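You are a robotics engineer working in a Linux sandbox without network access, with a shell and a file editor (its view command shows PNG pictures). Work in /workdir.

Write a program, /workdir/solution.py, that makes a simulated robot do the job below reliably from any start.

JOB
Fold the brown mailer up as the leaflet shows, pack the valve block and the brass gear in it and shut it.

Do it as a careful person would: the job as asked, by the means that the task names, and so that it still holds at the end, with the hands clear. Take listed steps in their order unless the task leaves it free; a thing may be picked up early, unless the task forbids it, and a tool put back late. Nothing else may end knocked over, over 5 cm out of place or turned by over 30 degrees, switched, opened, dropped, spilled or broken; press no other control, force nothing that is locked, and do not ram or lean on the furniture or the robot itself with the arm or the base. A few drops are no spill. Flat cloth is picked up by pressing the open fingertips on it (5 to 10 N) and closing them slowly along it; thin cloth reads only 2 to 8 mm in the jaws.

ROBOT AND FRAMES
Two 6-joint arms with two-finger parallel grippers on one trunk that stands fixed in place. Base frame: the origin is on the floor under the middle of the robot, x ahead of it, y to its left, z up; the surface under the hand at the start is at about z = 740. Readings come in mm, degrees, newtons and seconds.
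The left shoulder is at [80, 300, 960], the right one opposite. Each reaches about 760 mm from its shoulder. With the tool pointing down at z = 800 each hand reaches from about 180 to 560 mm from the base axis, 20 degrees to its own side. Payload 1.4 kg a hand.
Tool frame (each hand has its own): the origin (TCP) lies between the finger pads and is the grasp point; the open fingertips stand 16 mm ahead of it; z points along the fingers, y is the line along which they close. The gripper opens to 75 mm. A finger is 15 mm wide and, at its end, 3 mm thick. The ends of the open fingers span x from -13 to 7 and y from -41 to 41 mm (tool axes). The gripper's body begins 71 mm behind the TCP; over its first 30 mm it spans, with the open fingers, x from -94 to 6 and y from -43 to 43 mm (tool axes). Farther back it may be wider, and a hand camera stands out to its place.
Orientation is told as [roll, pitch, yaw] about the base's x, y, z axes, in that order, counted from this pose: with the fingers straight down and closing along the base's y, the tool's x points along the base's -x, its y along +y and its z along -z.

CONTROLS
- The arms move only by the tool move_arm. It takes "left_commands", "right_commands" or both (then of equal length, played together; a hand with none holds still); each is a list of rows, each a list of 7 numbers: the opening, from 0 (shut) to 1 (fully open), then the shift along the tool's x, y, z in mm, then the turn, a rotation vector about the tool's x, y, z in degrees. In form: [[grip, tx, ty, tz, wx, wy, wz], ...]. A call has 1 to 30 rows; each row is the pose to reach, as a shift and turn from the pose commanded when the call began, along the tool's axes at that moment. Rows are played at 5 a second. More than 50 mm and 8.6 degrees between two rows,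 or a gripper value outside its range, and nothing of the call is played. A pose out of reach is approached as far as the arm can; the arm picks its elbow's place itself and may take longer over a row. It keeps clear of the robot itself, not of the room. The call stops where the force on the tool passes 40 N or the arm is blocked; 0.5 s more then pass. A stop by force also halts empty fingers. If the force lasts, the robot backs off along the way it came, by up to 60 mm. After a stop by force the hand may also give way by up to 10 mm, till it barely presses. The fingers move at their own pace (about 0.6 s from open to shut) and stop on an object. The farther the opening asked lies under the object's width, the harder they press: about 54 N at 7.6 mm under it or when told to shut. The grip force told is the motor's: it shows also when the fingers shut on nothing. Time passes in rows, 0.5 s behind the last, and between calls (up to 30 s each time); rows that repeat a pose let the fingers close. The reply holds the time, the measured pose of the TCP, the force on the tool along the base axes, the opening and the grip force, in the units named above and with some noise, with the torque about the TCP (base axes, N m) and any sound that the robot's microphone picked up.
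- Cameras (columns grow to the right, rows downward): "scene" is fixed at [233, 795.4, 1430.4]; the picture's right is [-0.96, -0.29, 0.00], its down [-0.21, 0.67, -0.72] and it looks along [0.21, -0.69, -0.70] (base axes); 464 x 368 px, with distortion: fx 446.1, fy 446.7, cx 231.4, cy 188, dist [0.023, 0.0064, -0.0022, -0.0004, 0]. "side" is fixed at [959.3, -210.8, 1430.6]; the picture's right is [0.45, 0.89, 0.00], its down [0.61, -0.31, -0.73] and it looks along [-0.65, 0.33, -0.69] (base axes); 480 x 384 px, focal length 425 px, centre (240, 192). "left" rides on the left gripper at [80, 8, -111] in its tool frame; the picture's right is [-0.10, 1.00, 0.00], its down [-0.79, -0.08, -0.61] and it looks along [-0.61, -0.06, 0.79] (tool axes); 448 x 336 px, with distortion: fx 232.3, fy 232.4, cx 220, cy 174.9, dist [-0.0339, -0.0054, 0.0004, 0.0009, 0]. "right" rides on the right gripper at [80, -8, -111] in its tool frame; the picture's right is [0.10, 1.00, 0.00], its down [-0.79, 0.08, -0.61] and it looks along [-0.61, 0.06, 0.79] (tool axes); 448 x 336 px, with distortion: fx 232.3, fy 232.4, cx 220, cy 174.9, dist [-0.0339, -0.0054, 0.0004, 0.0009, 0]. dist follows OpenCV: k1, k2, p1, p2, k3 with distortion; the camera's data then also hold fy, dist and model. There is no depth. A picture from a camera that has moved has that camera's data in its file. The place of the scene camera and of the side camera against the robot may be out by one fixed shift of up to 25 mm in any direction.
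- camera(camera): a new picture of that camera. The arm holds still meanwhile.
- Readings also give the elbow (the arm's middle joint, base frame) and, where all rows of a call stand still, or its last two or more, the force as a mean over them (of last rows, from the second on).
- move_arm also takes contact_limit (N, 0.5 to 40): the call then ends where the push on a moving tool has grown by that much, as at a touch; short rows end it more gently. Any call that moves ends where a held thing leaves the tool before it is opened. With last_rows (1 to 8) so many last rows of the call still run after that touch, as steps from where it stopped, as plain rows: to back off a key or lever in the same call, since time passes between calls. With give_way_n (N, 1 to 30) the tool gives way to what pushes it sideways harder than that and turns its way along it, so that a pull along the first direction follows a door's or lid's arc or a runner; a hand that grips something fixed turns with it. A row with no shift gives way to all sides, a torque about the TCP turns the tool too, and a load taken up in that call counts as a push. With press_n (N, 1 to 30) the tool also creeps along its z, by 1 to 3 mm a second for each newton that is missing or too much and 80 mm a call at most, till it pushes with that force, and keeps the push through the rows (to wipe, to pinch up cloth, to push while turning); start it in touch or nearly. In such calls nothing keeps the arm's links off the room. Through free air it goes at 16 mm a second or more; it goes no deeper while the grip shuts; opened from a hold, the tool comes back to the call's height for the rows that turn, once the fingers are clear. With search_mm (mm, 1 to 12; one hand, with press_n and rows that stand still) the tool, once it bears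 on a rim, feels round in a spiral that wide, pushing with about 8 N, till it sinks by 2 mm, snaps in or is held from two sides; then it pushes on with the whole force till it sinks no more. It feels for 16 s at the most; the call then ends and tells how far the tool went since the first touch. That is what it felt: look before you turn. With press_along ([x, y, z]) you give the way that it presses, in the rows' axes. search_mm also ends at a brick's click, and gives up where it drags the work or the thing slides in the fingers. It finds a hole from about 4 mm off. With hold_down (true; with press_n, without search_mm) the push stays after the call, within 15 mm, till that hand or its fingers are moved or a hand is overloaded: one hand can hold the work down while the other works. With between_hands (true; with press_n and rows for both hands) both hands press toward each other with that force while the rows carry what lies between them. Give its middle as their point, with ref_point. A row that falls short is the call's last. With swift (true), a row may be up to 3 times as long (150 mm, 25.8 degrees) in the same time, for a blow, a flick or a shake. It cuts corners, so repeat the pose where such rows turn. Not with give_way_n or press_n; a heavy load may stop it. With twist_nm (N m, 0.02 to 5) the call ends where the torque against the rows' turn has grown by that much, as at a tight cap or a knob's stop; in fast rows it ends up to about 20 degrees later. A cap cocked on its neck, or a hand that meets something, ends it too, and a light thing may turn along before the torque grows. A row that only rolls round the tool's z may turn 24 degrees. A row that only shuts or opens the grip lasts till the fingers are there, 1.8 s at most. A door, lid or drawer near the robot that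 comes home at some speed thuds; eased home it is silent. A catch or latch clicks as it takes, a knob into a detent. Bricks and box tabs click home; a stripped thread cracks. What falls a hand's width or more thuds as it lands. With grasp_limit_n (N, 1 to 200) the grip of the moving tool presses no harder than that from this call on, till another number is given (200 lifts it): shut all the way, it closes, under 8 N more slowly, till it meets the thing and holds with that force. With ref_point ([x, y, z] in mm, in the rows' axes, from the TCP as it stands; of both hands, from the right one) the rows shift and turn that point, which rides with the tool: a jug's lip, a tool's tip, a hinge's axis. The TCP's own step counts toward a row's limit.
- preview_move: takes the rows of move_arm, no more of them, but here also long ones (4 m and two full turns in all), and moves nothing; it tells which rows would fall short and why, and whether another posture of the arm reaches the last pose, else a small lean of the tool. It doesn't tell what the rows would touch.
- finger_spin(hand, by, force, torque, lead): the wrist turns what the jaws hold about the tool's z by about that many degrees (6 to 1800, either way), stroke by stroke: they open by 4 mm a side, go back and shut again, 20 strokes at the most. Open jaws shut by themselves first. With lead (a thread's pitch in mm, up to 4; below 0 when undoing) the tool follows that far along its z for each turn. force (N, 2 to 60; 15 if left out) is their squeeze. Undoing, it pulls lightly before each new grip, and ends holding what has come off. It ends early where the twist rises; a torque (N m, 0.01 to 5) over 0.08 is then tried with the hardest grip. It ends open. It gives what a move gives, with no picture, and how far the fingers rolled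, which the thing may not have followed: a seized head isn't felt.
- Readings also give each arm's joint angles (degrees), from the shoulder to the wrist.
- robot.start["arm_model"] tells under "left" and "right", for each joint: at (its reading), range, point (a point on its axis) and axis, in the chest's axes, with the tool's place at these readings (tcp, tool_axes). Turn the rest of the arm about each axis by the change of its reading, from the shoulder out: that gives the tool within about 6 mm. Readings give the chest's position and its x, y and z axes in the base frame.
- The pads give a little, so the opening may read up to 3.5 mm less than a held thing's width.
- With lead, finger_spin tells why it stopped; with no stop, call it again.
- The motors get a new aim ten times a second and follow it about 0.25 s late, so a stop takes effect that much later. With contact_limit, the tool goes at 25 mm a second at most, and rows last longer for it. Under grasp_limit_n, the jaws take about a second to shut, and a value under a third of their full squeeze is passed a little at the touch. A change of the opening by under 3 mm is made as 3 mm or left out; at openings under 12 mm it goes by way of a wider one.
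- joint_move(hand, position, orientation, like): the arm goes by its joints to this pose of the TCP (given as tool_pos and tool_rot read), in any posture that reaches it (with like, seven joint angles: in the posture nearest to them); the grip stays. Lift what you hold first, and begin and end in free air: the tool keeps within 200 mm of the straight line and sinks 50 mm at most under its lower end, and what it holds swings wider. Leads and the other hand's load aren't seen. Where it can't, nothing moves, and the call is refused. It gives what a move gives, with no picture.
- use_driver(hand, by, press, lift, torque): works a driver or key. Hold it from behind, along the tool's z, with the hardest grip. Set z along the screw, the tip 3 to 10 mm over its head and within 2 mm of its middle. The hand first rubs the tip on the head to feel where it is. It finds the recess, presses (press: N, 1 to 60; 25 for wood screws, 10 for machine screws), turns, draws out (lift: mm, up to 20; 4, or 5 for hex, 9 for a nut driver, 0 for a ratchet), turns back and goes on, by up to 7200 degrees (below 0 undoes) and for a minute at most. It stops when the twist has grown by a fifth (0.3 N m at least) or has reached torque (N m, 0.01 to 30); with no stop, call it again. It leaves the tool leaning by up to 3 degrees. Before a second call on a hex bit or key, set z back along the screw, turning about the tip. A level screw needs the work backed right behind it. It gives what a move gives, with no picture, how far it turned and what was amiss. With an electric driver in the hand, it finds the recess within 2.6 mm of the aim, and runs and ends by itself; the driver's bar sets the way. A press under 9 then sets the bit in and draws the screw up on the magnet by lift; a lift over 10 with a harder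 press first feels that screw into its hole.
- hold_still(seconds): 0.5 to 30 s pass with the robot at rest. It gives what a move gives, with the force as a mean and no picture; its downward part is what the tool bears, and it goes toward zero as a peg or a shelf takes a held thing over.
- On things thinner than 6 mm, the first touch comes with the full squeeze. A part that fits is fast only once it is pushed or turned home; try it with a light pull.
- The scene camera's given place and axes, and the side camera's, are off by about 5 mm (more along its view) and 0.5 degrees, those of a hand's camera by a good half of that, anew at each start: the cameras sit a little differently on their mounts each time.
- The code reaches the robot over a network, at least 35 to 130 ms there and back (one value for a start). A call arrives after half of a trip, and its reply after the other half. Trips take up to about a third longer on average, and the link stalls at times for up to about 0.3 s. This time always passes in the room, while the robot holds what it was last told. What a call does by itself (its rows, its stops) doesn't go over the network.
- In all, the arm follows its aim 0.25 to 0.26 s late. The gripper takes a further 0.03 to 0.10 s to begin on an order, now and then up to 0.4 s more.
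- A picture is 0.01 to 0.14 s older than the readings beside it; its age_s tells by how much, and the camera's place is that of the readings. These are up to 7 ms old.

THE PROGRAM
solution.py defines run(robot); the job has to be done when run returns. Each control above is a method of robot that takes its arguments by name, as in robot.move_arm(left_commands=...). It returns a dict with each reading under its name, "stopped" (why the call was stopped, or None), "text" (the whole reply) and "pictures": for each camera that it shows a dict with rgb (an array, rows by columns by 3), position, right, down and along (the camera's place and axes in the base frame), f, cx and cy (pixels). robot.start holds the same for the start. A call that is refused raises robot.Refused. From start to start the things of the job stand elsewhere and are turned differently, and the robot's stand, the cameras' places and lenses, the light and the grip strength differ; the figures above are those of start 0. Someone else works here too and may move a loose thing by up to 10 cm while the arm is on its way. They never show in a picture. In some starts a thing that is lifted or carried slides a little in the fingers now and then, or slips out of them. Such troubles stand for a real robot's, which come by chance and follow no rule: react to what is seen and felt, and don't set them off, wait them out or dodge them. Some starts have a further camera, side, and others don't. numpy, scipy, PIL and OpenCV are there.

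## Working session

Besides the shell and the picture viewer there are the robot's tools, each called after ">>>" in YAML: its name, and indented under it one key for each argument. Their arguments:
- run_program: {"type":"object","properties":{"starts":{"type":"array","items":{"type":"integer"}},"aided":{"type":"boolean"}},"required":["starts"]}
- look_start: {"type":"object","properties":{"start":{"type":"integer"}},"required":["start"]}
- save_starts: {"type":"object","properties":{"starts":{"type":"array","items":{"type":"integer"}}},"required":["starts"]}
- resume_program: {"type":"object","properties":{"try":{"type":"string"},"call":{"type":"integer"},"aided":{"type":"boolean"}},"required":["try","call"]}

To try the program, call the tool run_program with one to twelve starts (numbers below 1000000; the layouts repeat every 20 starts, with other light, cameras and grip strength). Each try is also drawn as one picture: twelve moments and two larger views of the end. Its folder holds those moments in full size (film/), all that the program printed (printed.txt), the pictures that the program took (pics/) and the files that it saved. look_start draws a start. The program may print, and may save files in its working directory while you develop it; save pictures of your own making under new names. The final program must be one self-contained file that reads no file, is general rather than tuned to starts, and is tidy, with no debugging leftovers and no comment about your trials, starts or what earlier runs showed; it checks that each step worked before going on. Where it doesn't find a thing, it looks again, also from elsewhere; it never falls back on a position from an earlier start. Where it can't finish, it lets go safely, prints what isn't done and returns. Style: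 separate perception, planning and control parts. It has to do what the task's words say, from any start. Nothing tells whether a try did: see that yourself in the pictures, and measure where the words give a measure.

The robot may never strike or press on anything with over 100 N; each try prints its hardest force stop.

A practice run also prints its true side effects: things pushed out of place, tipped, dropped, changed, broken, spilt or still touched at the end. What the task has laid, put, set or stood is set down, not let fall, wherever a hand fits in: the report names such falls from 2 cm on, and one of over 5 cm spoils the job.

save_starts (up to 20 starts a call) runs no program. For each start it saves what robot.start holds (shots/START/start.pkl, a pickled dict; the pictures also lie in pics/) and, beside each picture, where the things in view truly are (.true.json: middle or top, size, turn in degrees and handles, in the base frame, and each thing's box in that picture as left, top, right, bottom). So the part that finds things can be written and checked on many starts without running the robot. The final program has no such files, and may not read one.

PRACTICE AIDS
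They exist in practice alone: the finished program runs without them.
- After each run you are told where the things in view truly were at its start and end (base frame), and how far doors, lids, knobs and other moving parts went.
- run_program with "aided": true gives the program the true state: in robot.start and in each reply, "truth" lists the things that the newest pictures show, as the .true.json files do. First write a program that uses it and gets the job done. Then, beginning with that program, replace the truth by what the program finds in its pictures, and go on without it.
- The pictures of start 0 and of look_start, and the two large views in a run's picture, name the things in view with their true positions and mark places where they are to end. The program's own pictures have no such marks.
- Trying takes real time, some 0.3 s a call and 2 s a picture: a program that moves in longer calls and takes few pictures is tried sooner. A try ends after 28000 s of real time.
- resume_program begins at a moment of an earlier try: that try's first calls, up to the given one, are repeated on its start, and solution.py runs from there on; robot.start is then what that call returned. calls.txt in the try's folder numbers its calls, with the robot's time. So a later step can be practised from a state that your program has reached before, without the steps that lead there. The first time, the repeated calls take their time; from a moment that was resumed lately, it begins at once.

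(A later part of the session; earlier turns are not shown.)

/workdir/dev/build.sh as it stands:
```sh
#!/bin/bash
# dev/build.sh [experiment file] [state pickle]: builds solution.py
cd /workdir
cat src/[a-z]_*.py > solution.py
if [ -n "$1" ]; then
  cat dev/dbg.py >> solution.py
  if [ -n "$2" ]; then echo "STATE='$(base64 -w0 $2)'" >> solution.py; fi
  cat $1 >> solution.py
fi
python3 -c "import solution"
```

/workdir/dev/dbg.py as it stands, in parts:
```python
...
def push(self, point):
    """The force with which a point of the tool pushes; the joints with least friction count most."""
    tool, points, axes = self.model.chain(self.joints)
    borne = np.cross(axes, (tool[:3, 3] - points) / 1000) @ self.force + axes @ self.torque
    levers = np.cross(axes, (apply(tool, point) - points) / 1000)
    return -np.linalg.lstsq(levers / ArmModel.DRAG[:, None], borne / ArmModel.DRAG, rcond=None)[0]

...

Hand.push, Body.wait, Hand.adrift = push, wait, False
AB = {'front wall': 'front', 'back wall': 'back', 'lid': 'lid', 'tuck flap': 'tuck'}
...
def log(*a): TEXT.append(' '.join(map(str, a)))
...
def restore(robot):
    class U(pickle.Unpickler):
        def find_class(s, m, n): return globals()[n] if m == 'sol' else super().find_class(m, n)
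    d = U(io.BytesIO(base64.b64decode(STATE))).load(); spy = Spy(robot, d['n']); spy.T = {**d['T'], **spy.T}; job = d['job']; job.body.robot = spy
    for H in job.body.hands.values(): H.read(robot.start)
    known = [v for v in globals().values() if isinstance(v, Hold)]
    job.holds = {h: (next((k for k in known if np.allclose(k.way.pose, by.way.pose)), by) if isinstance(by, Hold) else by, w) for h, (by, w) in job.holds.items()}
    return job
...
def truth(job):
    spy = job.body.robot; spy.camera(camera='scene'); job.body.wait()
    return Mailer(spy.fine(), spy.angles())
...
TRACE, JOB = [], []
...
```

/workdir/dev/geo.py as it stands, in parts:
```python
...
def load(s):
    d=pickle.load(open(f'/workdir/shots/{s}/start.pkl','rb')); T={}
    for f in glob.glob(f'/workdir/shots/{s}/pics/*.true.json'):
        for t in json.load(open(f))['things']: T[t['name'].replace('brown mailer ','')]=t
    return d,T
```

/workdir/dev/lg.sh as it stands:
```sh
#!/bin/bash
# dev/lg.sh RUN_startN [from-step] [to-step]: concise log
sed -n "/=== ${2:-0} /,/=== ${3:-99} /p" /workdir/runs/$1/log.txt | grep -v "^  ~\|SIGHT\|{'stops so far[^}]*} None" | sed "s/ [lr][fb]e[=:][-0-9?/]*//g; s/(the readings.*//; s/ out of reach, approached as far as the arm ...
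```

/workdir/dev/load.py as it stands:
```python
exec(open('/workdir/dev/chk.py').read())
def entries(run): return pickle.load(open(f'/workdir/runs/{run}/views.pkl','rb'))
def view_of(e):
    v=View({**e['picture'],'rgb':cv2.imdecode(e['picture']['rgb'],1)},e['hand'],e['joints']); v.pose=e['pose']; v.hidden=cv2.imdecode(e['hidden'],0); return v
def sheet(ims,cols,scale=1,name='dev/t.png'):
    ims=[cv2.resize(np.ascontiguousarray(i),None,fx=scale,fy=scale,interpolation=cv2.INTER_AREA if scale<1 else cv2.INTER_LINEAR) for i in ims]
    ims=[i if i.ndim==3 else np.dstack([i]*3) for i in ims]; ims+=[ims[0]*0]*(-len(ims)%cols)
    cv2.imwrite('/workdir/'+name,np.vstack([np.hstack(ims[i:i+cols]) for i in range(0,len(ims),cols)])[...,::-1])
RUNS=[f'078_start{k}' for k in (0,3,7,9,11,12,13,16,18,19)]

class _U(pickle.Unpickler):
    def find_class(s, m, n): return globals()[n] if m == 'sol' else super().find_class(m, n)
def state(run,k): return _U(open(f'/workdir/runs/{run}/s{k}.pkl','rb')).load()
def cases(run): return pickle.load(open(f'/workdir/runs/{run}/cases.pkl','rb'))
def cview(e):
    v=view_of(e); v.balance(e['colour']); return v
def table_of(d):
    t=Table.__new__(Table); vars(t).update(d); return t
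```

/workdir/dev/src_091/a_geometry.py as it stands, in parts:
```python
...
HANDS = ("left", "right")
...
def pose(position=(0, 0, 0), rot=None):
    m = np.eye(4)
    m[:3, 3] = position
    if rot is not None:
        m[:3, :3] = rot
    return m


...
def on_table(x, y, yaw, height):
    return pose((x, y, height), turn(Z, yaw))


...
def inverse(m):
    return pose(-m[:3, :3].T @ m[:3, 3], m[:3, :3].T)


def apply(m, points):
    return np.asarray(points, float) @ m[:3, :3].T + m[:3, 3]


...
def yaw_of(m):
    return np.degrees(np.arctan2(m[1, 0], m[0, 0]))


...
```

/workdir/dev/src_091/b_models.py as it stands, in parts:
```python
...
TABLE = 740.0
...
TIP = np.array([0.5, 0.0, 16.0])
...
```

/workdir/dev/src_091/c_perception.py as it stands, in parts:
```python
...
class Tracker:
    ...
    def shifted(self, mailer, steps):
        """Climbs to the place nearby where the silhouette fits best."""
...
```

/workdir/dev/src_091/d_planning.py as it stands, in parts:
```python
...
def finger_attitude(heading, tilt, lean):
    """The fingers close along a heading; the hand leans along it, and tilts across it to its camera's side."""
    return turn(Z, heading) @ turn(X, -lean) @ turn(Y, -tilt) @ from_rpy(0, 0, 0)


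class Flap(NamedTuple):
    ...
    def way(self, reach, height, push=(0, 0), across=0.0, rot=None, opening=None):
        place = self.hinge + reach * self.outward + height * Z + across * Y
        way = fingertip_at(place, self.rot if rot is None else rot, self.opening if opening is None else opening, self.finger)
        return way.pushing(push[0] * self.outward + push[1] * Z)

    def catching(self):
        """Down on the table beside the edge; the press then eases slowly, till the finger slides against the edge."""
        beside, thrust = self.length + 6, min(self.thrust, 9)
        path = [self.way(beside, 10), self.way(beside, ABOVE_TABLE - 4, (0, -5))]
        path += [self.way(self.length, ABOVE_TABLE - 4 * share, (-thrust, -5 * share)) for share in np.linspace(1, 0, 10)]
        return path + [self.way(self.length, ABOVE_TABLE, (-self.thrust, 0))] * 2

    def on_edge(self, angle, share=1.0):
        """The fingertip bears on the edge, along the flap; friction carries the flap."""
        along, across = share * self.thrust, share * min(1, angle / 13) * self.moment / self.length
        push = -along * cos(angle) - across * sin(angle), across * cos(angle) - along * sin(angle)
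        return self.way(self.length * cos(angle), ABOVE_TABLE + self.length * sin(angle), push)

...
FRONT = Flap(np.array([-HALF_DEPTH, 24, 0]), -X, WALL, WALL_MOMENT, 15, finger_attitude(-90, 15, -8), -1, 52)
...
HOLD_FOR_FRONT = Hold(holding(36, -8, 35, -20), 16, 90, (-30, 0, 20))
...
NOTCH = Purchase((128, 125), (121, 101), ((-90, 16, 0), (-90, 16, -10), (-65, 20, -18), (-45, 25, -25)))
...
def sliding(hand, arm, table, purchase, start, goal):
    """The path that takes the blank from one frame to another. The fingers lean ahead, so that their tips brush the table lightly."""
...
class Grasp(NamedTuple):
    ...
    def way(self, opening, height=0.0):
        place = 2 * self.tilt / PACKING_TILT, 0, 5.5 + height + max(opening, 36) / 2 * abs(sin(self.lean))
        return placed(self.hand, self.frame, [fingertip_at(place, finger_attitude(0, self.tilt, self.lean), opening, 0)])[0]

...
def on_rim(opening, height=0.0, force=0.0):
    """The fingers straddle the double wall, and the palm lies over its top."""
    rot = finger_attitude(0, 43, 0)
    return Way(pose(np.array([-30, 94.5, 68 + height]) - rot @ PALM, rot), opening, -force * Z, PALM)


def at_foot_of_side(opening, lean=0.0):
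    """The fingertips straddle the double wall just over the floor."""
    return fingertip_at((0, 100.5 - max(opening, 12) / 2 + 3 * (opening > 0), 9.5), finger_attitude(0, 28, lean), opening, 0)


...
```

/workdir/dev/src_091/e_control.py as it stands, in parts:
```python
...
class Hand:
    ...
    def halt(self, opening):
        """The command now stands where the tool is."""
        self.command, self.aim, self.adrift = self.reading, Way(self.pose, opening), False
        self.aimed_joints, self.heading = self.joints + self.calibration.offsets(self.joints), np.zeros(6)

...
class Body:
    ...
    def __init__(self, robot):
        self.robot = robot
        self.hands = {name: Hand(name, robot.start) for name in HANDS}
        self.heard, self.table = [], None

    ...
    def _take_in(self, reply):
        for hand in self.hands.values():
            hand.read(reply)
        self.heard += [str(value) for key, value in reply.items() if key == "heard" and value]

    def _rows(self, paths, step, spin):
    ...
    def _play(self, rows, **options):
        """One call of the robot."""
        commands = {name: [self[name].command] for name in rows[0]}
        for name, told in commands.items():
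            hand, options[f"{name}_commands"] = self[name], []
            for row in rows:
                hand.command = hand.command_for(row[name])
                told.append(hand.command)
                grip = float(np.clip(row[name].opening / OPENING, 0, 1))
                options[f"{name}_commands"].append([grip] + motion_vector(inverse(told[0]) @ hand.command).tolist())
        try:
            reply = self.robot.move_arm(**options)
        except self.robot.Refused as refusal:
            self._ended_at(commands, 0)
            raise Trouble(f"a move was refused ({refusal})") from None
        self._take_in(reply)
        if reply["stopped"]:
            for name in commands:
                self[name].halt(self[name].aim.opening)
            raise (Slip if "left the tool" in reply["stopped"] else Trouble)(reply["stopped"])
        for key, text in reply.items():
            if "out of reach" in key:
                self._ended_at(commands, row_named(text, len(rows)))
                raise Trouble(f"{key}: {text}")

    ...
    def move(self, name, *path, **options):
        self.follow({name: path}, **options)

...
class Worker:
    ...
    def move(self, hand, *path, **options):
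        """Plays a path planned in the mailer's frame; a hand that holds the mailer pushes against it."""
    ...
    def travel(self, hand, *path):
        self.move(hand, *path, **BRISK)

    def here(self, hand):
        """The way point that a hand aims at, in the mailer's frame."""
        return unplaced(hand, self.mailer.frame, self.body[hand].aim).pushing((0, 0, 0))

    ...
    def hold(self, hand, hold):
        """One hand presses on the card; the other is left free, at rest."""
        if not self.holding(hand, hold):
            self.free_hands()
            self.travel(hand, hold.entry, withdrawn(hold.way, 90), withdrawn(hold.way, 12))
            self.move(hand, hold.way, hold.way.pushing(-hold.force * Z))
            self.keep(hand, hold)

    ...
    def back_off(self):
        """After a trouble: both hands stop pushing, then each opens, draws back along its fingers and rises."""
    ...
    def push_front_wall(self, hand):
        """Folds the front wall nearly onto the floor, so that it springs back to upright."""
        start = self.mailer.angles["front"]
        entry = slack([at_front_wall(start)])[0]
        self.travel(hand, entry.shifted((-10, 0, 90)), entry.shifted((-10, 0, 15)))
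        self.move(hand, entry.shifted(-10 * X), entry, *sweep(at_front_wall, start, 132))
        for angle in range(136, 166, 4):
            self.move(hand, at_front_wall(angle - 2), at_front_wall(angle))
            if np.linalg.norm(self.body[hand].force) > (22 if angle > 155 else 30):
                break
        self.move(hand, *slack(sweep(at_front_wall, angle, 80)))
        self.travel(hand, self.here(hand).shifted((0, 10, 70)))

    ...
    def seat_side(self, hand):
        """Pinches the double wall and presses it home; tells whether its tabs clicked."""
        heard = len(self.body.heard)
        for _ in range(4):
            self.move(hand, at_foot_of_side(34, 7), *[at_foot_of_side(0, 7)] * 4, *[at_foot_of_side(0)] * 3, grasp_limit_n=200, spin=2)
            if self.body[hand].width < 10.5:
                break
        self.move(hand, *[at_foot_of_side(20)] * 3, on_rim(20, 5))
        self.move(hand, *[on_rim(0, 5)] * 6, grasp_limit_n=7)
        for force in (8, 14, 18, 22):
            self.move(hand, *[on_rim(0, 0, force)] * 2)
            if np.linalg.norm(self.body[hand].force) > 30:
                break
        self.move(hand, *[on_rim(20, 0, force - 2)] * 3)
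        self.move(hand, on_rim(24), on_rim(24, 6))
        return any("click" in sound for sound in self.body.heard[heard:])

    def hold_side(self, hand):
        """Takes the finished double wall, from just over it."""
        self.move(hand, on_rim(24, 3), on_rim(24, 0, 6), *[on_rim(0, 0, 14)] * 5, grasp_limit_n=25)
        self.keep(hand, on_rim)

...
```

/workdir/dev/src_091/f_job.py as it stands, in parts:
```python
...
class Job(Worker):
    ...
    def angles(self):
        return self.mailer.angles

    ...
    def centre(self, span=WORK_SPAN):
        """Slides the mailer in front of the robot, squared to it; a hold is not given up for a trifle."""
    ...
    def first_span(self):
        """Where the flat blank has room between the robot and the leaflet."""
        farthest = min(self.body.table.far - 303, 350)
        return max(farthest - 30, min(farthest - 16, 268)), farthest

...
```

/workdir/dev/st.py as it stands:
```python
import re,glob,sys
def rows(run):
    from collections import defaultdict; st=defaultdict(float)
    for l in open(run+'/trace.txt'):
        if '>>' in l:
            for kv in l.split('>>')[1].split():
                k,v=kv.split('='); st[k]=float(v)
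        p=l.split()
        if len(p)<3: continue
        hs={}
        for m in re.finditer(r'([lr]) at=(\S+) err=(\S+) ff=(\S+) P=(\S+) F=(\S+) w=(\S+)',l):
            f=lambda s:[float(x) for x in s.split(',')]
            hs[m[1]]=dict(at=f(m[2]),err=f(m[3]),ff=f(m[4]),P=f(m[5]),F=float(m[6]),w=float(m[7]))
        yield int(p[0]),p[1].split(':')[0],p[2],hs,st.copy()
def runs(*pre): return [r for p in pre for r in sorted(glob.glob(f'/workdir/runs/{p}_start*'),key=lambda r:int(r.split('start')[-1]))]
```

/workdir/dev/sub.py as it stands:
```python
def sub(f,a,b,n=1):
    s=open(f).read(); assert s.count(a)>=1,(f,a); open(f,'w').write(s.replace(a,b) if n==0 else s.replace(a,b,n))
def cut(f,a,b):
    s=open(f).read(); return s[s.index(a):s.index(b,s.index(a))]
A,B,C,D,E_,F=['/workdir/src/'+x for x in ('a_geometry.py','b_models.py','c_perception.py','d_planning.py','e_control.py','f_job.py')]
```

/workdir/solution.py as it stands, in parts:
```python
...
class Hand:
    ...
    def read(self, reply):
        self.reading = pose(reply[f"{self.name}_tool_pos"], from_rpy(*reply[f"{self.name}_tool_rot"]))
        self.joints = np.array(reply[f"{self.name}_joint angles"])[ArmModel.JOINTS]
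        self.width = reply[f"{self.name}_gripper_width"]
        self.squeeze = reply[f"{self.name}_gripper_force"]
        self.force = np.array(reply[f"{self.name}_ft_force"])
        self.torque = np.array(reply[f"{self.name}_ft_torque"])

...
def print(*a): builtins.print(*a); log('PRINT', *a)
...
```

```bash
cd /workdir && sed -n '1550p;1553p' runs/091_start8/solution.py; grep "seat_side" runs/091_start8/trace.txt | head -9 | sed 's/| r at.*w=[0-9]*//' | cut -c1-170; echo; awk '$1>=357 && $1<=371' runs/091_start2/trace.txt | sed 's/| r at.*w=[0-9]*//' | cut -c1-190; python3 - <<'EOF'
exec(open('dev/st.py').read())
for r in runs('091'):
    v=[(hs[h],st) for n,name,h,hs,st in rows(r) if name=='push_front_wall']
    s=' '.join(f"{st['F']:.0f}/{x['F']:.0f}" for x,st in v[7:10])
    v=[(hs[h],st) for n,name,h,hs,st in rows(r) if name=='seat_side' and hs[h]['ff'][2]<-5]
    if v: print(r[-7:], s, '|', ' '.join(f"{-x['ff'][2]:.0f}:{x['F']:.0f}" for x,st in v))
EOF
grep -c click runs/091_start*/log.txt | tr '\n' ' '; grep -h click runs/091_start*/log.txt | awk '{print $3}' | sort | uniq -c
```

```text
            self.move(hand, *[on_rim(0, 0, force)] * 2)
        self.move(hand, *[on_rim(20, 0, force - 2)] * 3)
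339 seat_side:1544 l at=-0,95,10 err=2.5,0.3,0.9 ff=0,0,0 P=3,-3,-7 F=8 w=8  >> lr=77 li=104
340 seat_side:1547 l at=-30,95,73 err=-3.6,0.3,-2.7 ff=0,0,0 P=-2,2,3 F=3 w=20  >> li=100
341 seat_side:1548 l at=-30,95,73 err=-0.0,-0.3,-0.5 ff=0,0,0 P=2,-2,-1 F=2 w=9  >> lr=80
342 seat_side:1550 l at=-30,95,68 err=0.8,0.8,0.0 ff=0,0,-8 P=5,-1,-23 F=24 w=9  >> x=382 y=-1
343 seat_side:1550 l at=-30,95,68 err=0.3,1.3,-2.5 ff=0,0,-14 P=6,0,-28 F=27 w=9  >> 
344 seat_side:1550 l at=-30,95,68 err=-1.1,2.8,-5.0 ff=0,0,-18 P=4,-1,-29 F=26 w=9  >> 
345 seat_side:1550 l at=-30,95,68 err=-1.8,3.6,-6.8 ff=0,0,-22 P=4,-0,-29 F=26 w=9  >> 
346 seat_side:1553 l at=-30,95,68 err=-2.9,2.8,-7.0 ff=0,0,-20 P=3,-2,-5 F=8 w=20  >> lr=91 li=88
386 seat_side:1544 r at=-0,-95,9 err=0.2,0.1,0.7 ff=0,0,0 P=3,3,-8 F=8 w=9 | l at=-32,93,68 err=-5.1,4.6,-8.5 ff=0,0,-14 P=0,2,-15 F=21 w=9 >> y=0 rr=73 ri=107

357 turn_back_wall:1519 r at=20,-95,35 err=-3.9,-4.7,-7.0 ff=0,0,-12 P=-7,-1,-3 F=11 w=2 >> x=361 B=92 lw=-8 rfe=88
358 roll_side:1538 l at=-0,60,80 err=-17.4,1.4,-13.0 ff=0,-2,-6 P=3,-3,-7 F=7 w=60 -1
359 roll_side:1538 l at=0,58,69 err=-14.0,2.3,-11.5 ff=-0,-0,-6 P=2,-1,-7 F=7 w=47  >> lr=88 li=26
360 roll_side:1538 l at=-0,58,59 err=-13.6,6.8,-12.8 ff=0,-0,-6 P=-1,-1,-3 F=6 w=45  >> lr=76 li=66
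361 roll_side:1538 l at=0,81,32 err=-6.5,-5.1,-3.4 ff=0,-2,-2 P=-1,-0,-2 F=7 w=19  rfe=80 rbe=90
362 seat_side:1544 l at=0,94,9 err=-1.3,-1.9,-2.0 ff=0,0,0 P=-4,2,1 F=4 w=32 -8 F=88 li=91 rfe=75 rbe=86
363 seat_side:1544 l at=0,94,9 err=-9.2,3.7,-4.5 ff=0,0,0 P=3,-4,-8 F=9 w=9 -5 F=85 lr=73 li=107
364 seat_side:1547 l at=-30,94,73 err=-10.0,3.4,-6.6 ff=0,0,0 P=-2,1,2 F=3 w=20  >> F=82
365 seat_side:1548 l at=-30,94,73 err=-7.5,2.7,-5.2 ff=0,0,0 P=0,0,-2 F=1 w=9 
366 seat_side:1550 l at=-30,94,68 err=-8.9,4.2,-4.0 ff=0,0,-8 P=6,-4,-28 F=24 w=9  >> 
367 seat_side:1550 l at=-30,94,68 err=-10.3,4.6,-7.1 ff=0,0,-14 P=9,-2,-31 F=30 w=9  >> 
368 seat_side:1550 l at=-30,94,68 err=-11.4,6.0,-9.3 ff=0,0,-18 P=9,-1,-33 F=28 w=9  >> 
369 seat_side:1550 l at=-30,94,68 err=-12.3,6.8,-10.5 ff=0,0,-22 P=8,1,-36 F=31 w=9  >> lr=76 li=104
370 seat_side:1553 l at=-30,94,68 err=-12.0,7.0,-10.4 ff=0,0,-20 P=2,-1,-13 F=13 w=20 
371 back_off:1421 l at=12,102,5 err=0.2,-0.1,0.1 ff=0,0,0 P=5,-1,-12 F=14 w=20 
_start0 150/17 156/12 160/14 | 8:22 14:30 18:29 22:35 20:25 8:28 14:28 18:28 22:27 20:23
_start1 155/13 159/15 159/19 | 8:24 14:26 18:25 22:25 20:19 8:26 14:27 18:27 22:25 20:15
_start2 154/14 159/12 159/17 | 8:24 14:30 18:28 22:31 20:13 8:12 14:12 18:11 22:12 20:8 8:11 14:12 18:12 22:12 20:10 8:11 14:11 18:12 22:12 20:10 8:24 14:24 18:23 22:23 20:14
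_start3 153/14 158/13 158/17 | 8:14 14:14 18:8 22:14 20:11 8:12 14:24 18:28 22:27 20:20 8:13 14:22 18:25 22:26 20:7
_start6 154/13 158/12 158/18 | 8:21 14:22 18:21 22:22 20:15 8:24 14:27 18:26 22:26 20:15
_start8 154/14 158/11 158/17 | 8:24 14:27 18:26 22:26 20:8 8:20 14:26 18:27 22:26 20:17
_start9 154/14 159/16 159/20 | 8:24 14:25 18:23 22:25 20:15 8:29 14:28 18:27 22:26 20:18
start13 156/12 159/14 159/23 | 8:23 14:22 18:23 22:25 20:20 8:25 14:26 18:24 22:26 20:17
start14 152/17 158/11 158/17 | 8:23 14:26 18:25 22:25 20:16 8:26 14:26 18:26 22:27 20:18
start16 153/16 159/16 159/19 | 8:15 14:15 18:17 22:17 20:14 8:24 14:27 18:30 22:28 20:13
start19 150/18 157/12 160/16 | 8:20 14:24 18:27 22:27 20:20 8:14 14:12 18:11 22:20 20:14
runs/091_start0/log.txt:2 runs/091_start1/log.txt:2 runs/091_start13/log.txt:2 runs/091_start14/log.txt:2 runs/091_start16/log.txt:2 runs/091_start19/log.txt:2 runs/091_start2/log.txt:2 runs/091_start3/log.txt:0 runs/091_start4/log.txt:0 runs/091_start6/log.txt:2 runs/091_start8/log.txt:2 runs/091_start9/log.txt:2       3 act:1981>seat_side:1548
     16 act:1981>seat_side:1550
      1 hold_box:1961>hold_side:1559
```

```bash
cd /workdir && python3 - <<'EOF'
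exec(open('dev/sub.py').read())
sub(E_,'''            for name in commands:
                self[name].halt(self[name].aim.opening)
            raise (Slip''','''            for name in commands:
                self[name].halt(self[name].aim.opening)
                self[name].adrift = True
            raise (Slip''')
sub(E_,"for angle in range(136, 166, 4):","for angle in range(137, 162, 4):")
old=cut(E_,'''        heard = len(self.body.heard)''','''    def hold_side''')
sub(E_,old,'''        self.body.clicked = False
        for _ in range(4):
            self.move(hand, at_foot_of_side(34, 7), *[at_foot_of_side(0, 7)] * 4, *[at_foot_of_side(0)] * 3, grasp_limit_n=200, spin=2)
            if self.body[hand].width < 10.5:
                break
        self.move(hand, *[at_foot_of_side(20)] * 3, on_rim(20, 5))
        self.move(hand, *[on_rim(0, 5)] * 6, grasp_limit_n=7)
        for force in (8, 14, 18, 22):
            self.move(hand, *[on_rim(0, 0, force)] * 2)
            if self.body.clicked or np.linalg.norm(self.body[hand].force) > 30:
                break
        self.move(hand, *[on_rim(20, 0, 0 if self.body.clicked else force - 2)] * 3)
        self.move(hand, on_rim(24), on_rim(24, 6))
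        return self.body.clicked

''')
sub(E_,"self.heard, self.table = [], None","self.clicked, self.table = False, None")
sub(E_,'''        self.heard += [str(value) for key, value in reply.items() if key == "heard" and value]
''','''        self.clicked |= "click" in str(reply.get("heard"))
''')
EOF
grep -n "heard" src/*.py; sed -i 's/^Hand.push, Body.wait, Hand.adrift = push, wait, False/Hand.push, Body.wait, Hand.adrift, Body.clicked = push, wait, False, False/' dev/dbg.py
grep -B1 -A1 "not in the fingers\|carry.*left the tool\|put_.*left the tool\|take.*left the tool\|set_down.*left the tool\|thud" runs/0{8,9}*/log.txt | grep -v SIGHT | cut -c6-210 | head -30; echo; grep "left the tool" runs/0{85,91}*/log.txt | grep EXTRA | awk '{print $1,$4}' | cut -c6- | tr '\n' ';'; dev/lg.sh 091_start2 9 | grep -v "PEEK" | cut -c1-140
```

```text
src/e_control.py:82:        self.clicked |= "click" in str(reply.get("heard"))
080_start17/log.txt-  ~49 take:1506 F=4,3 w=36,0 vbz=768
080_start17/log.txt:  #50 EXTRA set_aside:1740>put_aside:1523 {} stopped in row 11 (left hand): the held thing left the tool; the commanded pose is now the measured one
080_start17/log.txt-  ~50 put_aside:1523 F=2,1 w=0,0 vbx=449 vby=357 vbz=748

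080_start17/log.txt-  ~498 take:1499 F=3,2 w=0,75 bgx=358 bgy=-400
080_start17/log.txt:PRINT packing the brass gear: the brass gear is not in the fingers
080_start17/log.txt-#513 t=1043 SEE24 368.2 11.4 y0.2 t0  | err [ 0.1  0.9 -0.3] lfe:82/90 lbe:83/90 lr:78/87 li:88/92 rfe:96/90 rr:96/90 ri:82/90 a=0.53 1s

085_start12/log.txt-  ~50 take:1521 F=5,3 w=36,0 vbx=585 vbz=766
085_start12/log.txt:  #51 EXTRA set_aside:1767>put_aside:1538 {} stopped in row 6 (left hand): the held thing left the tool; the commanded pose is now the measured one
085_start12/log.txt-  ~51 put_aside:1538 F=2,1 w=0,0 vbx=541 vby=293 vbz=748

085_start18/log.txt-  ~453 put_in:1546 F=1,4 w=0,47 bgx=357 bgy=-198 bgz=775
085_start18/log.txt:  #454 EXTRA act:1801>put_in:1547 {'heard': 'thud'} stopped in row 7 (right hand): the held thing left the tool; the commanded pose is now the measured one
085_start18/log.txt-  ~454 put_in:1547 F=1,0 w=0,0 bgy=-135 bgz=748

085_start12/log.txt: set_aside:1767>put_aside:1538;085_start18/log.txt: act:1801>put_in:1547;085_start7/log.txt: act:1919>roll_side:1481;091_start0/log.txt: act:1979>roll_side:1538;091_start19/log.txt: act:1979>roll_side:1538;091_start3/log.txt: act:1979>roll_side:1538;091_start3/log.txt: act:1981>seat_side:1544;091_start6/log.txt: act:2009>shut_lid:1656;=== 9 right side call 388 t=888
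#403 t=913 SEE19 376.4 -1.6 y-0.3 t0 F=91? B=83? lo=90 lr=76 li=103 lw=30 | err [-0.4  1.6  0. ] lw:1/30 lr:62/76 li:110/103 0.64 2s
  #405 EXTRA hold_box:1961>hold_side:1559 {'heard': 'click, click'} None
#418 t=953 SEE20 383.6 -1.0 y3.4 t0 F=89 B=87 lo=90 lr=90 li=90 lw=26 rr=15? ri=-2? | err [ 0.5 -1.3 -0.4] lw:1/26 lr:64/90 li:113/90 0.66 6
#431 t=988 SEE21 382.4 -1.8 y2.6 t0 F=89 B=87 lo=90 lr=90 li=90 lw=26 rr=15? | err [ 0.3 -0.6 -0.5] lw:1/26 lr:59/90 li:108/90 0.66 7s
#477 t=1102 SEE22 378.8 8.4 y-1.1 t0 F=88? B=91? lo=90 lr=89 li=90 lw=22 rr=16 | err [-0.6  2.6 -0.1] lw:1/22 lr:66/89 li:101/90 ro:8/1 rr:-
#492 t=1142 SEE23 392.8 14.0 y3.0 t0 F=88 B=90 lo=90 lr=90 li=90 lw=22 ro=12? rr=18? | err [-0.1 -0.6 -0.2] lw:1/22 lr:64/90 li:100/90 0.61 
  #502 EXTRA act:1981>seat_side:1550 {'heard': 'click, click'} None
#520 t=1220 SEE24 392.0 13.8 y0.9 t0 lw=22 | err [-1.2  2.4 -0.6] lw:1/22 lr:63/89 li:97/90 rr:94/90 ri:97/90 0.65 25s
=== 10 gear call 520 t=1220
#535 t=1246 SEE25 378.4 -1.0 y0.2 t0 lw=23 | err [-0.2  2.9  0.1] lw:6/23 lr:65/89 ri:101/90 0.61 2s
#558 t=1281 SEE26 378.4 -1.0 y0.2 t0 lw=23 | err [-0.5  1.9 -0.1] lw:6/23 lr:65/89 li:85/90 ri:103/90 0.65 2s
=== 11 valve block call 563 t=1289
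#586 t=1325 SEE27 378.6 -1.6 y0.3 t0 lw=23 | err [ 0.1  2.4 -0.2] lw:7/23 lr:63/89 li:81/90 rr:85/90 ri:107/90 0.62 2s
=== 12 left wing call 591 t=1332
#611 t=1381 SEE28 377.2 -1.4 y-0.1 t0  | err [0.5 2.5 0. ] lw:95/91 lr:64/89 li:80/90 rr:82/90 ri:112/90 0.63 7s
=== 13 right wing call 611 t=1381
#631 t=1430 SEE29 374.8 -1.8 y0.6 t0 L=-2? | err [-0.3  1.7 -0.4] lr:61/89 li:83/90 rr:75/90 ri:117/90 0.70 6s
=== 14 lid call 631 t=1430
#647 t=1474 SEE30 374.4 -1.6 y0.3 t0 L=2? T=49? | err [-0.4  2.3 -0.1] lr:61/89 li:85/90 rw:86/91 rr:74/90 ri:119/90 0.67 12s
#662 t=1514 SEE31 351.8 -3.8 y-2.4 t0 L=25? T=82 | err [-0.1  1.5 -0.1] lr:61/89 rw:87/91 rr:73/90 ri:118/90 0.67 13s
#677 t=1540 SEE32 372.6 -8.6 y-1.5 t0 L=18? T=81? | err [ 0.   2.2 -0.2] lr:60/89 rw:85/91 rr:74/90 ri:118/90 0.59 1s
#697 t=1586 SEE33 359.2 -8.0 y3.0 t0 L=91 T=88? | err [-0.3  1.9 -0.4] T:111/88 lr:64/89 rw:85/91 rr:76/90 ri:116/90 0.67 13s
=== 15 END call 697 t=1586
PRINT 359.2 -8.0 y3.0 t0 L=91 T=88?
```

```bash
cd /workdir && for s in 0 1 2 3 6 8 9 13 14 16 19; do echo -n "$s: "; sed -n '/=== 2 /,/=== 3 /p' runs/091_start$s/log.txt | grep SEE | awk '{printf "%s,%s,%s%s | ", $4,$5,$6,($8 ~ /=/ ? " "$8 : "")}' | sed 's/\.[0-9],/,/g'; grep "survey err" runs/091_start$s/log.txt | sed 's/.*\] //'; done; for s in 0 1 6 8 9 13 14 16 19; do echo -n "$s: "; awk '/^===/{if(k!="")printf "%s:%d ",k,n; k=$2;n=0} /SEE/{n++}' runs/091_start$s/log.txt; echo; done
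```

```text
0: 326,14,y0.1 | 327,15,y0.2 lbe=35 | 328,16,y-0.2 B=14 | 328,17,y-0.0 B=20 | 328,18,y0.7 B=40 | 224.0 632.0 (-466.0, 646.0)
1: 334,-11,y4.1 | 334,-8,y3.2 | 333,-6,y1.7 | 333,-6,y2.0 lbe=24 | 333,-5,y1.7 B=21 | 333,-4,y3.5 B=40 | 176.0 654.0 (-566.0, 630.0)
2: 332,-15,y-1.5 | 332,-14,y-1.5 lbe=25 | 332,-14,y-1.7 B=23 | 332,-13,y-0.3 B=40 | 176.0 655.0 (-614.0, 582.0)
3: 273,12,y0.0 | 274,12,y0.0 lbe=27 | 274,12,y-0.3 B=22 | 274,13,y0.0 B=40 | 128.0 590.0 (-518.0, 646.0)
6: 325,-6,y-1.2 | 325,-6,y-1.3 lbe=27 | 327,-6,y-2.0 B=24 | 327,-5,y-0.7 B=40 | 176.0 643.0 (-650.0, 530.0)
8: 278,7,y-1.7 | 278,8,y-2.0 lbe=26 | 279,8,y-2.7 B=24 | 279,8,y-2.4 B=40 | 128.0 594.0 (-566.0, 626.0)
9: 280,-20,y5.0 | 280,-12,y2.7 | 281,-7,y2.3 | 281,-6,y2.3 | 282,-6,y2.0 lbe=27 | 282,-5,y2.0 B=21 | 282,-5,y2.6 B=40 | 128.0 602.0 (-650.0, 530.0)
13: 280,6,y0.9 | 281,10,y0.9 lbe=26 | 282,10,y0.6 B=22 | 282,10,y1.5 B=40 | 128.0 594.0 (-566.0, 626.0)
14: 314,55,y-9.3 | 319,19,y-5.0 | 325,17,y-2.1 | 326,7,y-2.6 | 325,5,y-2.0 | 326,6,y-2.0 lbe=26 | 327,6,y-2.6 B=24 | 327,7,y-2.0 B=41 | 172.0 646.0 (-518.0, 646.0)
16: 271,-31,y-21.6 | 279,-26,y-14.4 | 283,-24,y-10.2 | 286,-15,y-5.1 | 285,-10,y-4.3 | 289,-6,y-1.7 | 290,-5,y-1.7 lbe=28 | 290,-5,y-1.8 B=19 | 290,-5,y-1.1 B=40 | 124.0 607.0 (-650.0, 530.0)
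19: 332,13,y-2.3 | 334,14,y-2.4 lbe=27 | 334,14,y-2.6 B=24 | 334,15,y-1.3 B=40 | 272.0 758.0 (-466.0, 646.0)
0: 0:0 1:0 2:5 3:3 4:3 5:3 6:2 7:1 8:2 9:2 10:1 11:1 12:1 13:1 14:3 
1: 0:0 1:0 2:6 3:3 4:1 5:3 6:2 7:1 8:2 9:3 10:1 11:1 12:1 13:1 14:3 
6: 0:0 1:0 2:4 3:3 4:1 5:3 6:2 7:1 8:2 9:3 10:1 11:1 12:1 13:1 14:5 
8: 0:0 1:0 2:4 3:3 4:2 5:3 6:2 7:1 8:2 9:2 10:1 11:1 12:1 13:1 14:3 
9: 0:0 1:0 2:7 3:5 4:2 5:3 6:2 7:1 8:2 9:3 10:2 11:1 12:1 13:1 14:3 
13: 0:0 1:0 2:4 3:6 4:2 5:3 6:2 7:1 8:2 9:3 10:1 11:1 12:1 13:1 14:4 
14: 0:0 1:0 2:8 3:4 4:1 5:3 6:2 7:1 8:2 9:2 10:1 11:1 12:1 13:1 14:3 
16: 0:0 1:0 2:9 3:5 4:2 5:3 6:2 7:1 8:2 9:2 10:1 11:1 12:1 13:1 14:3 
19: 0:0 1:0 2:4 3:3 4:2 5:3 6:2 7:1 8:2 9:2 10:2 11:1 12:1 13:1 14:4 
```

```bash
cd /workdir && for s in 16 14 9; do grep "slide_blank" runs/091_start$s/trace.txt | awk '/>>/' | head -3 | sed 's/ff=0,0,0 //g; s/ w=0//g' | cut -c1-200; done; python3 - <<'EOF'
exec(open('dev/load.py').read())
for s in (16,14,9,4,2,6,19):
    job=state(f'091_start{s}',2); f=job.mailer.frame; goal=on_table(np.mean(job.first_span()),0,0,TABLE)
    print(s,np.round([*f[:2,3],yaw_of(f)]),end=' ')
    for h in HANDS:
        p=sliding(h,job.body[h].model,job.body.table,NOTCH,f,goal); R=p[0].pose[:3,:3]
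        d=apply(p[9].pose,TIP)-apply(p[4].pose,TIP)
        print(h,'z',R[:,2].round(2),'y',R[:,1].round(2),'move',d[:2].round(),end=' ')
    print()
EOF
```

```text
83 slide_blank:1443 l at=53,208,2 err=2.8,-3.7,1.6 P=-4,-1,2 F=4 | r at=160,38,0 err=-2.5,-3.7,1.4 P=1,4,-2 F=5 >> x=268 y=-35 yaw=-23
84 slide_blank:1443 l at=42,225,12 err=0.8,-3.3,0.4 P=-0,0,2 F=3 | r at=170,45,10 err=-2.4,-1.5,-1.5 P=-2,-4,1 F=5 >> x=271 y=-31
97 slide_blank:1443 l at=80,185,12 err=0.2,-1.5,0.7 P=-4,0,2 F=4 | r at=161,-21,10 err=-2.2,-0.7,-0.7 P=-3,-4,2 F=6 >> x=279 y=-27 yaw=-14
83 slide_blank:1443 l at=151,8,-1 err=-2.3,3.4,1.6 P=4,-2,-2 F=6 | r at=197,-189,2 err=-3.0,3.2,2.5 P=5,1,-3 F=6 >> x=314 y=55 yaw=-9
97 slide_blank:1443 l at=128,77,9 err=-1.4,2.8,-1.0 P=-5,3,1 F=6 | r at=164,-141,12 err=-2.4,2.9,0.7 P=-1,-1,2 F=3 >> x=319 y=19 yaw=-5
110 slide_blank:1443 l at=125,102,9 err=-1.7,2.8,-0.6 P=-5,2,3 F=7 | r at=145,-118,12 err=-1.8,1.7,-0.4 P=-2,-2,1 F=3 >> x=325 y=17 yaw=-2
83 slide_blank:1443 l at=203,152,12 err=-0.9,0.8,-0.9 P=0,0,3 F=3 | r at=103,-46,10 err=-0.8,-1.3,0.4 P=-2,-2,3 F=4 >> x=280 y=-21 yaw=5
96 slide_blank:1443 l at=137,121,12 err=-0.6,-0.7,-0.4 P=-1,2,3 F=4 | r at=119,-100,10 err=-0.7,-3.3,-0.9 P=-2,-2,2 F=4 >> y=-13 yaw=3
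109 slide_blank:1443 l at=133,117,12 err=-0.1,-0.4,-0.5 P=-3,1,3 F=4 | r at=122,-103,9 err=-1.4,-2.7,0.4 P=0,-0,2 F=2 >> y=-7Traceback (most recent call last):
  File "<stdin>", line 3, in <module>
AttributeError: 'dict' object has no attribute 'mailer'
```

```bash
cd /workdir && python3 - <<'EOF'
exec(open('dev/load.py').read())
np.set_printoptions(precision=2,suppress=True)
for s in (16,14,9,4,1,0,2,3,6,8,13,19):
    job=state(f'091_start{s}',2)['job']; f=job.mailer.frame; goal=on_table(np.mean(job.first_span()),0,0,TABLE)
    print(s,np.round([*f[:2,3],yaw_of(f)]),end=' ')
    for h in HANDS:
        p=sliding(h,job.body[h].model,job.body.table,NOTCH,f,goal); R=p[0].pose[:3,:3]
        d=apply(p[9].pose,TIP)-apply(p[4].pose,TIP)
        print(h[0],'z',R[:2,2],'y',R[:,1],'mv',d[:2].round(),end=' ')
    print()
EOF
for s in 16 14 6 19 13; do grep "slide_blank" runs/091_start$s/trace.txt | head -2 | sed 's/ff=0,0,0 //g; s/ w=0//g' | cut -c1-200; done
```

```text
16 [248. -49. -35.] l z [-0.01 -0.51] y [ 1.   -0.   -0.01] mv [  5. 138.] r z [-0.2   0.11] y [-0.98  0.02  0.2 ] mv [121. 101.] 
14 [300. 127. -13.] l z [-0.02 -0.02] y [ 1.    0.   -0.02] mv [  8. -97.] r z [-0.11  0.49] y [-0.99 -0.01  0.12] mv [  54. -103.] 
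9 [ 295. -116.   27.] l z [-0.13 -0.48] y [ 0.99 -0.02 -0.14] mv [47. 73.] r z [0.17 0.08] y [-0.99 -0.02 -0.17] mv [-44.  51.] 
4 [256. 134.   5.] l z [-0.11 -0.04] y [ 0.99  0.01 -0.11] mv [  67. -144.] r z [-0.08  0.5 ] y [-1.   -0.01  0.08] mv [  49. -145.] 
1 [340. -38.  18.] l z [-0.24 -0.32] y [ 0.97 -0.01 -0.25] mv [32.  6.] r z [0.25 0.31] y [-0.97  0.   -0.26] mv [-30.  -4.] 
0 [344.  93.  21.] l z [-0.03 -0.02] y [ 1.    0.   -0.03] mv [  15. -130.] r z [0.09 0.5 ] y [-1.    0.01 -0.1 ] mv [ -58. -143.] 
2 [318. -28. -12.] l z [ 0.   -0.52] y [1. 0. 0.] mv [-1. 54.] r z [-0.16  0.08] y [-0.99  0.02  0.16] mv [40. 50.] 
3 [257. 135.  -0.] l z [-0.04 -0.02] y [ 1.    0.01 -0.04] mv [  21. -135.] r z [-0.04  0.51] y [-1.   -0.01  0.04] mv [  21. -135.] 
6 [320. -42. -16.] l z [ 0.05 -0.51] y [1.   0.01 0.06] mv [-17.  78.] r z [-0.12  0.05] y [-0.99  0.01  0.12] mv [37. 71.] 
8 [285.  58.   3.] l z [-0.   -0.02] y [ 1.  0. -0.] mv [  0. -65.] r z [0.04 0.51] y [-1.    0.01 -0.05] mv [-11. -65.] 
13 [271.  70.  27.] l z [-0.13 -0.05] y [ 0.99  0.01 -0.13] mv [  67. -114.] r z [0.04 0.51] y [-1.    0.01 -0.04] mv [ -24. -135.] 
19 [403. 180. -32.] l z [ 0.18 -0.1 ] y [ 0.98 -0.02  0.18] mv [-103. -102.] r z [-0.01  0.51] y [-1.   -0.    0.01] mv [   3. -132.] 
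82 slide_blank:1443 l at=128,125,22 err=-4.0,1.2,1.8 P=1,-1,-1 F=1 | r at=128,-125,20 err=-2.9,-3.4,2.0 P=-0,1,-2 F=1
83 slide_blank:1443 l at=53,208,2 err=2.8,-3.7,1.6 P=-4,-1,2 F=4 | r at=160,38,0 err=-2.5,-3.7,1.4 P=1,4,-2 F=5 >> x=268 y=-35 yaw=-23
82 slide_blank:1443 l at=128,125,19 err=-3.8,0.6,0.7 P=0,-0,-2 F=2 | r at=128,-125,22 err=-2.9,-2.4,-0.5 P=0,0,-1 F=1
83 slide_blank:1443 l at=151,8,-1 err=-2.3,3.4,1.6 P=4,-2,-2 F=6 | r at=197,-189,2 err=-3.0,3.2,2.5 P=5,1,-3 F=6 >> x=314 y=55 yaw=-9
82 slide_blank:1443 l at=128,125,22 err=-2.8,0.3,-0.0 P=0,-0,-2 F=2 | r at=128,-125,20 err=-1.2,-2.2,1.0 P=0,1,-1 F=1
83 slide_blank:1443 l at=83,182,12 err=-2.2,-3.0,-1.1 P=0,0,2 F=3 | r at=143,-31,10 err=-1.2,-1.0,-1.5 P=-3,-2,1 F=4 >> x=325 y=-7 yaw=-1
63 slide_blank:1443 l at=128,125,20 err=-2.7,0.5,1.5 P=0,0,-1 F=1 | r at=128,-125,22 err=-2.7,-3.3,1.1 P=-0,0,-2 F=2
64 slide_blank:1443 l at=88,-33,0 err=1.7,6.1,0.9 P=-5,-2,-0 F=6 | r at=191,-207,2 err=-1.5,4.4,1.2 P=-1,-4,2 F=5 >> x=338 y=21 yaw=-4
82 slide_blank:1443 l at=128,125,20 err=-2.4,4.1,-0.2 P=-1,1,-0 F=1 | r at=128,-125,22 err=-6.6,-4.2,1.4 P=1,0,-2 F=2
83 slide_blank:1443 l at=130,-30,-0 err=-0.5,2.0,1.4 P=1,-5,-2 F=6 | r at=40,-211,2 err=6.0,2.8,1.5 P=-3,0,3 F=4 >> x=282 y=6 yaw=1
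```

```bash
cd /workdir && for s in 9 13 14 16 0; do echo -n "$s: "; sed -n '/=== 3 /,/=== 5 /p' runs/091_start$s/log.txt | grep SEE | awk '{printf "%s,%s,%s %s %s | ", $4,$5,$6,$8,($9 ~ /=/ ? $9 : "")}' | sed 's/\.[0-9],/,/g'; echo; done; python3 - <<'EOF'
exec(open('dev/st.py').read())
# height of believed tip when surely on the card (holder) / on table
for r in runs('091'):
    v=[(hs,st) for n,name,h,hs,st in rows(r) if name=='slide_blank' and hs['l']['at'][2]<4]
    s=' ; '.join(' '.join(f"{h}{x[h]['err'][2]:.1f}/{x[h]['P'][2]:.0f}" for h in 'lr') for x,st in v[:3])
    v=[(hs[h],st) for n,name,h,hs,st in rows(r) if name=='lift_edge' and hs[h]['at'][2]<3]
    print(r[-7:],s,'| catch',' '.join(f"{x['err'][2]:.1f}" for x,st in v))
EOF
grep "lift_edge" runs/091_start13/trace.txt | grep -E "l at=-(119|82),24" | sed 's/| r at.*w=[0-9]*//' | cut -c1-170;  grep "lift_edge" runs/091_start9/trace.txt | grep -E "l at=-(119|82),24" | sed 's/| r at.*w=[0-9]*//' | cut -c1-170
```

```text
9: 330,-11,y-4.1 B=40? lbe=27 | 360,2,y-0.6 B=40? lbe=27 | 359,2,y-0.7 F=12 B=36 | 359,2,y-0.6 F=46 B=36 | 359,2,y-0.6 F=92 B=36 | 314,-0,y-0.3 F=89? B=35? | 314,-0,y-0.3 F=89 B=58 | 
13: 360,0,y0.3 B=40? lbe=27 | 358,1,y0.3 B=34 lbe=27 | 355,3,y0.3 B=34 lbe=27 | 355,3,y0.6 F=2 B=34 | 354,3,y0.6 F=46 B=34 | 354,4,y0.3 F=92 B=34 | 306,-1,y0.1 F=89? B=33? | 306,-1,y0.2 F=89 B=58 | 
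14: 360,-1,y0.3 B=41? lbe=28 | 359,-0,y0.3 F=6 B=38 | 359,0,y0.2 F=44 B=38 | 359,0,y0.0 F=91 B=38 | 358,2,y0.0 F=91 B=58 | 
16: 324,-14,y-3.2 B=40? lbe=28 | 333,-19,y0.6 B=40? lbe=28 | 350,-7,y-0.3 B=40? lbe=28 | 350,-7,y-0.3 F=32 B=36 | 350,-7,y-0.2 F=91 B=36 | 320,-0,y-0.3 F=89? B=34? | 320,0,y-0.2 F=89 B=57 | 
0: 364,-1,y0.3 B=40? lbe=57 | 363,-1,y0.2 F=35 B=37 | 363,-0,y0.2 F=90 B=37 | 344,-1,y0.0 F=89? B=36? | 344,-1,y0.0 F=89 B=46 | 344,-1,y0.0 F=89 B=48 | 
_start0 l0.5/-3 r0.8/2 | catch -0.4 3.8 -0.2 -0.6
_start1  | catch 0.3 1.5 0.7 -0.8
_start2  | catch 0.3 3.9 4.7 0.6 -1.2 -1.4 -0.8
_start3 l1.7/-3 r0.1/1 | catch -0.2 -0.7 3.0 2.1
_start4 l1.8/-2 r1.9/-0 | catch 
_start6  | catch 0.2 2.0 0.3 -0.1
_start8  | catch 0.4 1.9 -0.5 -1.0
_start9  | catch 1.9 2.7 3.4 0.4 -0.3
start13 l1.4/-2 r1.5/3 | catch -0.2 1.2 1.1 1.2 1.5 -0.6 0.1
start14 l1.6/-2 r2.5/-3 | catch 1.5 1.8 3.1 -0.5 -0.0
start16 l1.6/2 r1.4/-2 | catch 0.9 3.4 0.7 -0.3
start19 l0.9/-0 r1.2/2 | catch -1.0 2.5 -0.8 -0.3
156 lift_edge:1457 l at=-119,24,2 err=5.9,3.2,1.2 ff=15,-0,0 P=13,-2,2 F=13 w=53  >> 
157 lift_edge:1458 l at=-82,24,59 err=42.2,-3.6,2.3 ff=11,-0,-11 P=3,-2,-1 F=4 w=52  >> x=359
169 lift_edge:1457 l at=-119,24,2 err=5.4,2.6,1.1 ff=15,-0,0 P=14,1,2 F=14 w=53  >> x=356
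170 lift_edge:1458 l at=-82,24,59 err=41.9,-4.2,1.8 ff=11,-0,-11 P=3,-2,-0 F=4 w=52  >> 
182 lift_edge:1457 l at=-119,24,2 err=6.8,2.7,1.2 ff=15,-0,0 P=14,4,3 F=14 w=53  >> 
183 lift_edge:1458 l at=-82,24,59 err=41.8,-3.8,2.5 ff=11,-0,-11 P=3,-2,-1 F=4 w=52  >> 
195 lift_edge:1457 l at=-119,24,2 err=6.6,3.0,1.5 ff=15,-0,0 P=15,0,1 F=15 w=53  >> F=3
196 lift_edge:1458 l at=-82,24,59 err=28.8,-2.2,-1.3 ff=11,-0,-11 P=6,-2,-0 F=6 w=52  >> F=92
207 lift_edge:1457 l at=-119,24,2 err=8.3,4.9,2.7 ff=15,-0,0 P=13,0,3 F=12 w=53  >> 
208 lift_edge:1458 l at=-82,24,59 err=41.9,-3.9,3.3 ff=11,-0,-11 P=2,-2,-0 F=3 w=52  >> F=12
220 lift_edge:1457 l at=-119,24,2 err=9.8,4.5,3.4 ff=15,-0,0 P=12,1,-1 F=12 w=53  >> 
221 lift_edge:1458 l at=-82,24,59 err=29.3,-0.8,-0.4 ff=11,-0,-11 P=6,-1,1 F=6 w=52  >> F=92
```

```bash
cd /workdir
grep "=== 3" runs/091_start13/log.txt; cat > dev/x42.py <<'EOF'
def main(robot):
    job = restore(robot); JOB[:] = [job]; job.step = 3; spy = job.body.robot
    job.centre(max(348, job.body.table.near + 130) + np.array([0, 28]))
    job.hold("right", HOLD_FOR_FRONT); truth(job)
    H = job.body["left"]
    job.travel("left", FRONT.way(FRONT.length + 6, 80))
    for lean, tilt, opening in ((8, 15, 52), (4, 15, 75), (3, 3, 75), (8, 0, 52), (15, 15, 52), (25, 0, 52), (8, 35, 52)):
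        flap = FRONT._replace(thrust=9, rot=finger_attitude(-90, tilt, -lean), opening=opening)
        try:
            job.travel("left", flap.way(flap.length + 6, 20))
            job.move("left", *flap.catching(), step=4)
            out = []
            for a in (0, 2, 4, 6, 8, 10, 12, 14):
                if a: job.move("left", flap.on_edge(a))
                z = apply(inverse(job.mailer.frame) @ H.pose, H.aim.point); P = H.push(H.aim.point)
                out.append(f"{z[2]:.1f}/{spy.angles()['front'] * 1.094:.1f}/{P[0]:.0f},{P[2]:.0f}")
                if z[0] > -100: break
            log('TRIAL', lean, tilt, ' '.join(out))
            job.move("left", job.here("left"), job.here("left").shifted((-10, 0, 10)))
        except Trouble as t:
            log('TRIAL', lean, tilt, t); job.back_off(); job.hold("right", HOLD_FOR_FRONT); job.travel("left", FRONT.way(FRONT.length + 6, 80))
EOF
dev/build.sh dev/x42.py runs/091_start13/s3.pkl
```

```text
=== 3 front wall call 136 t=262
```

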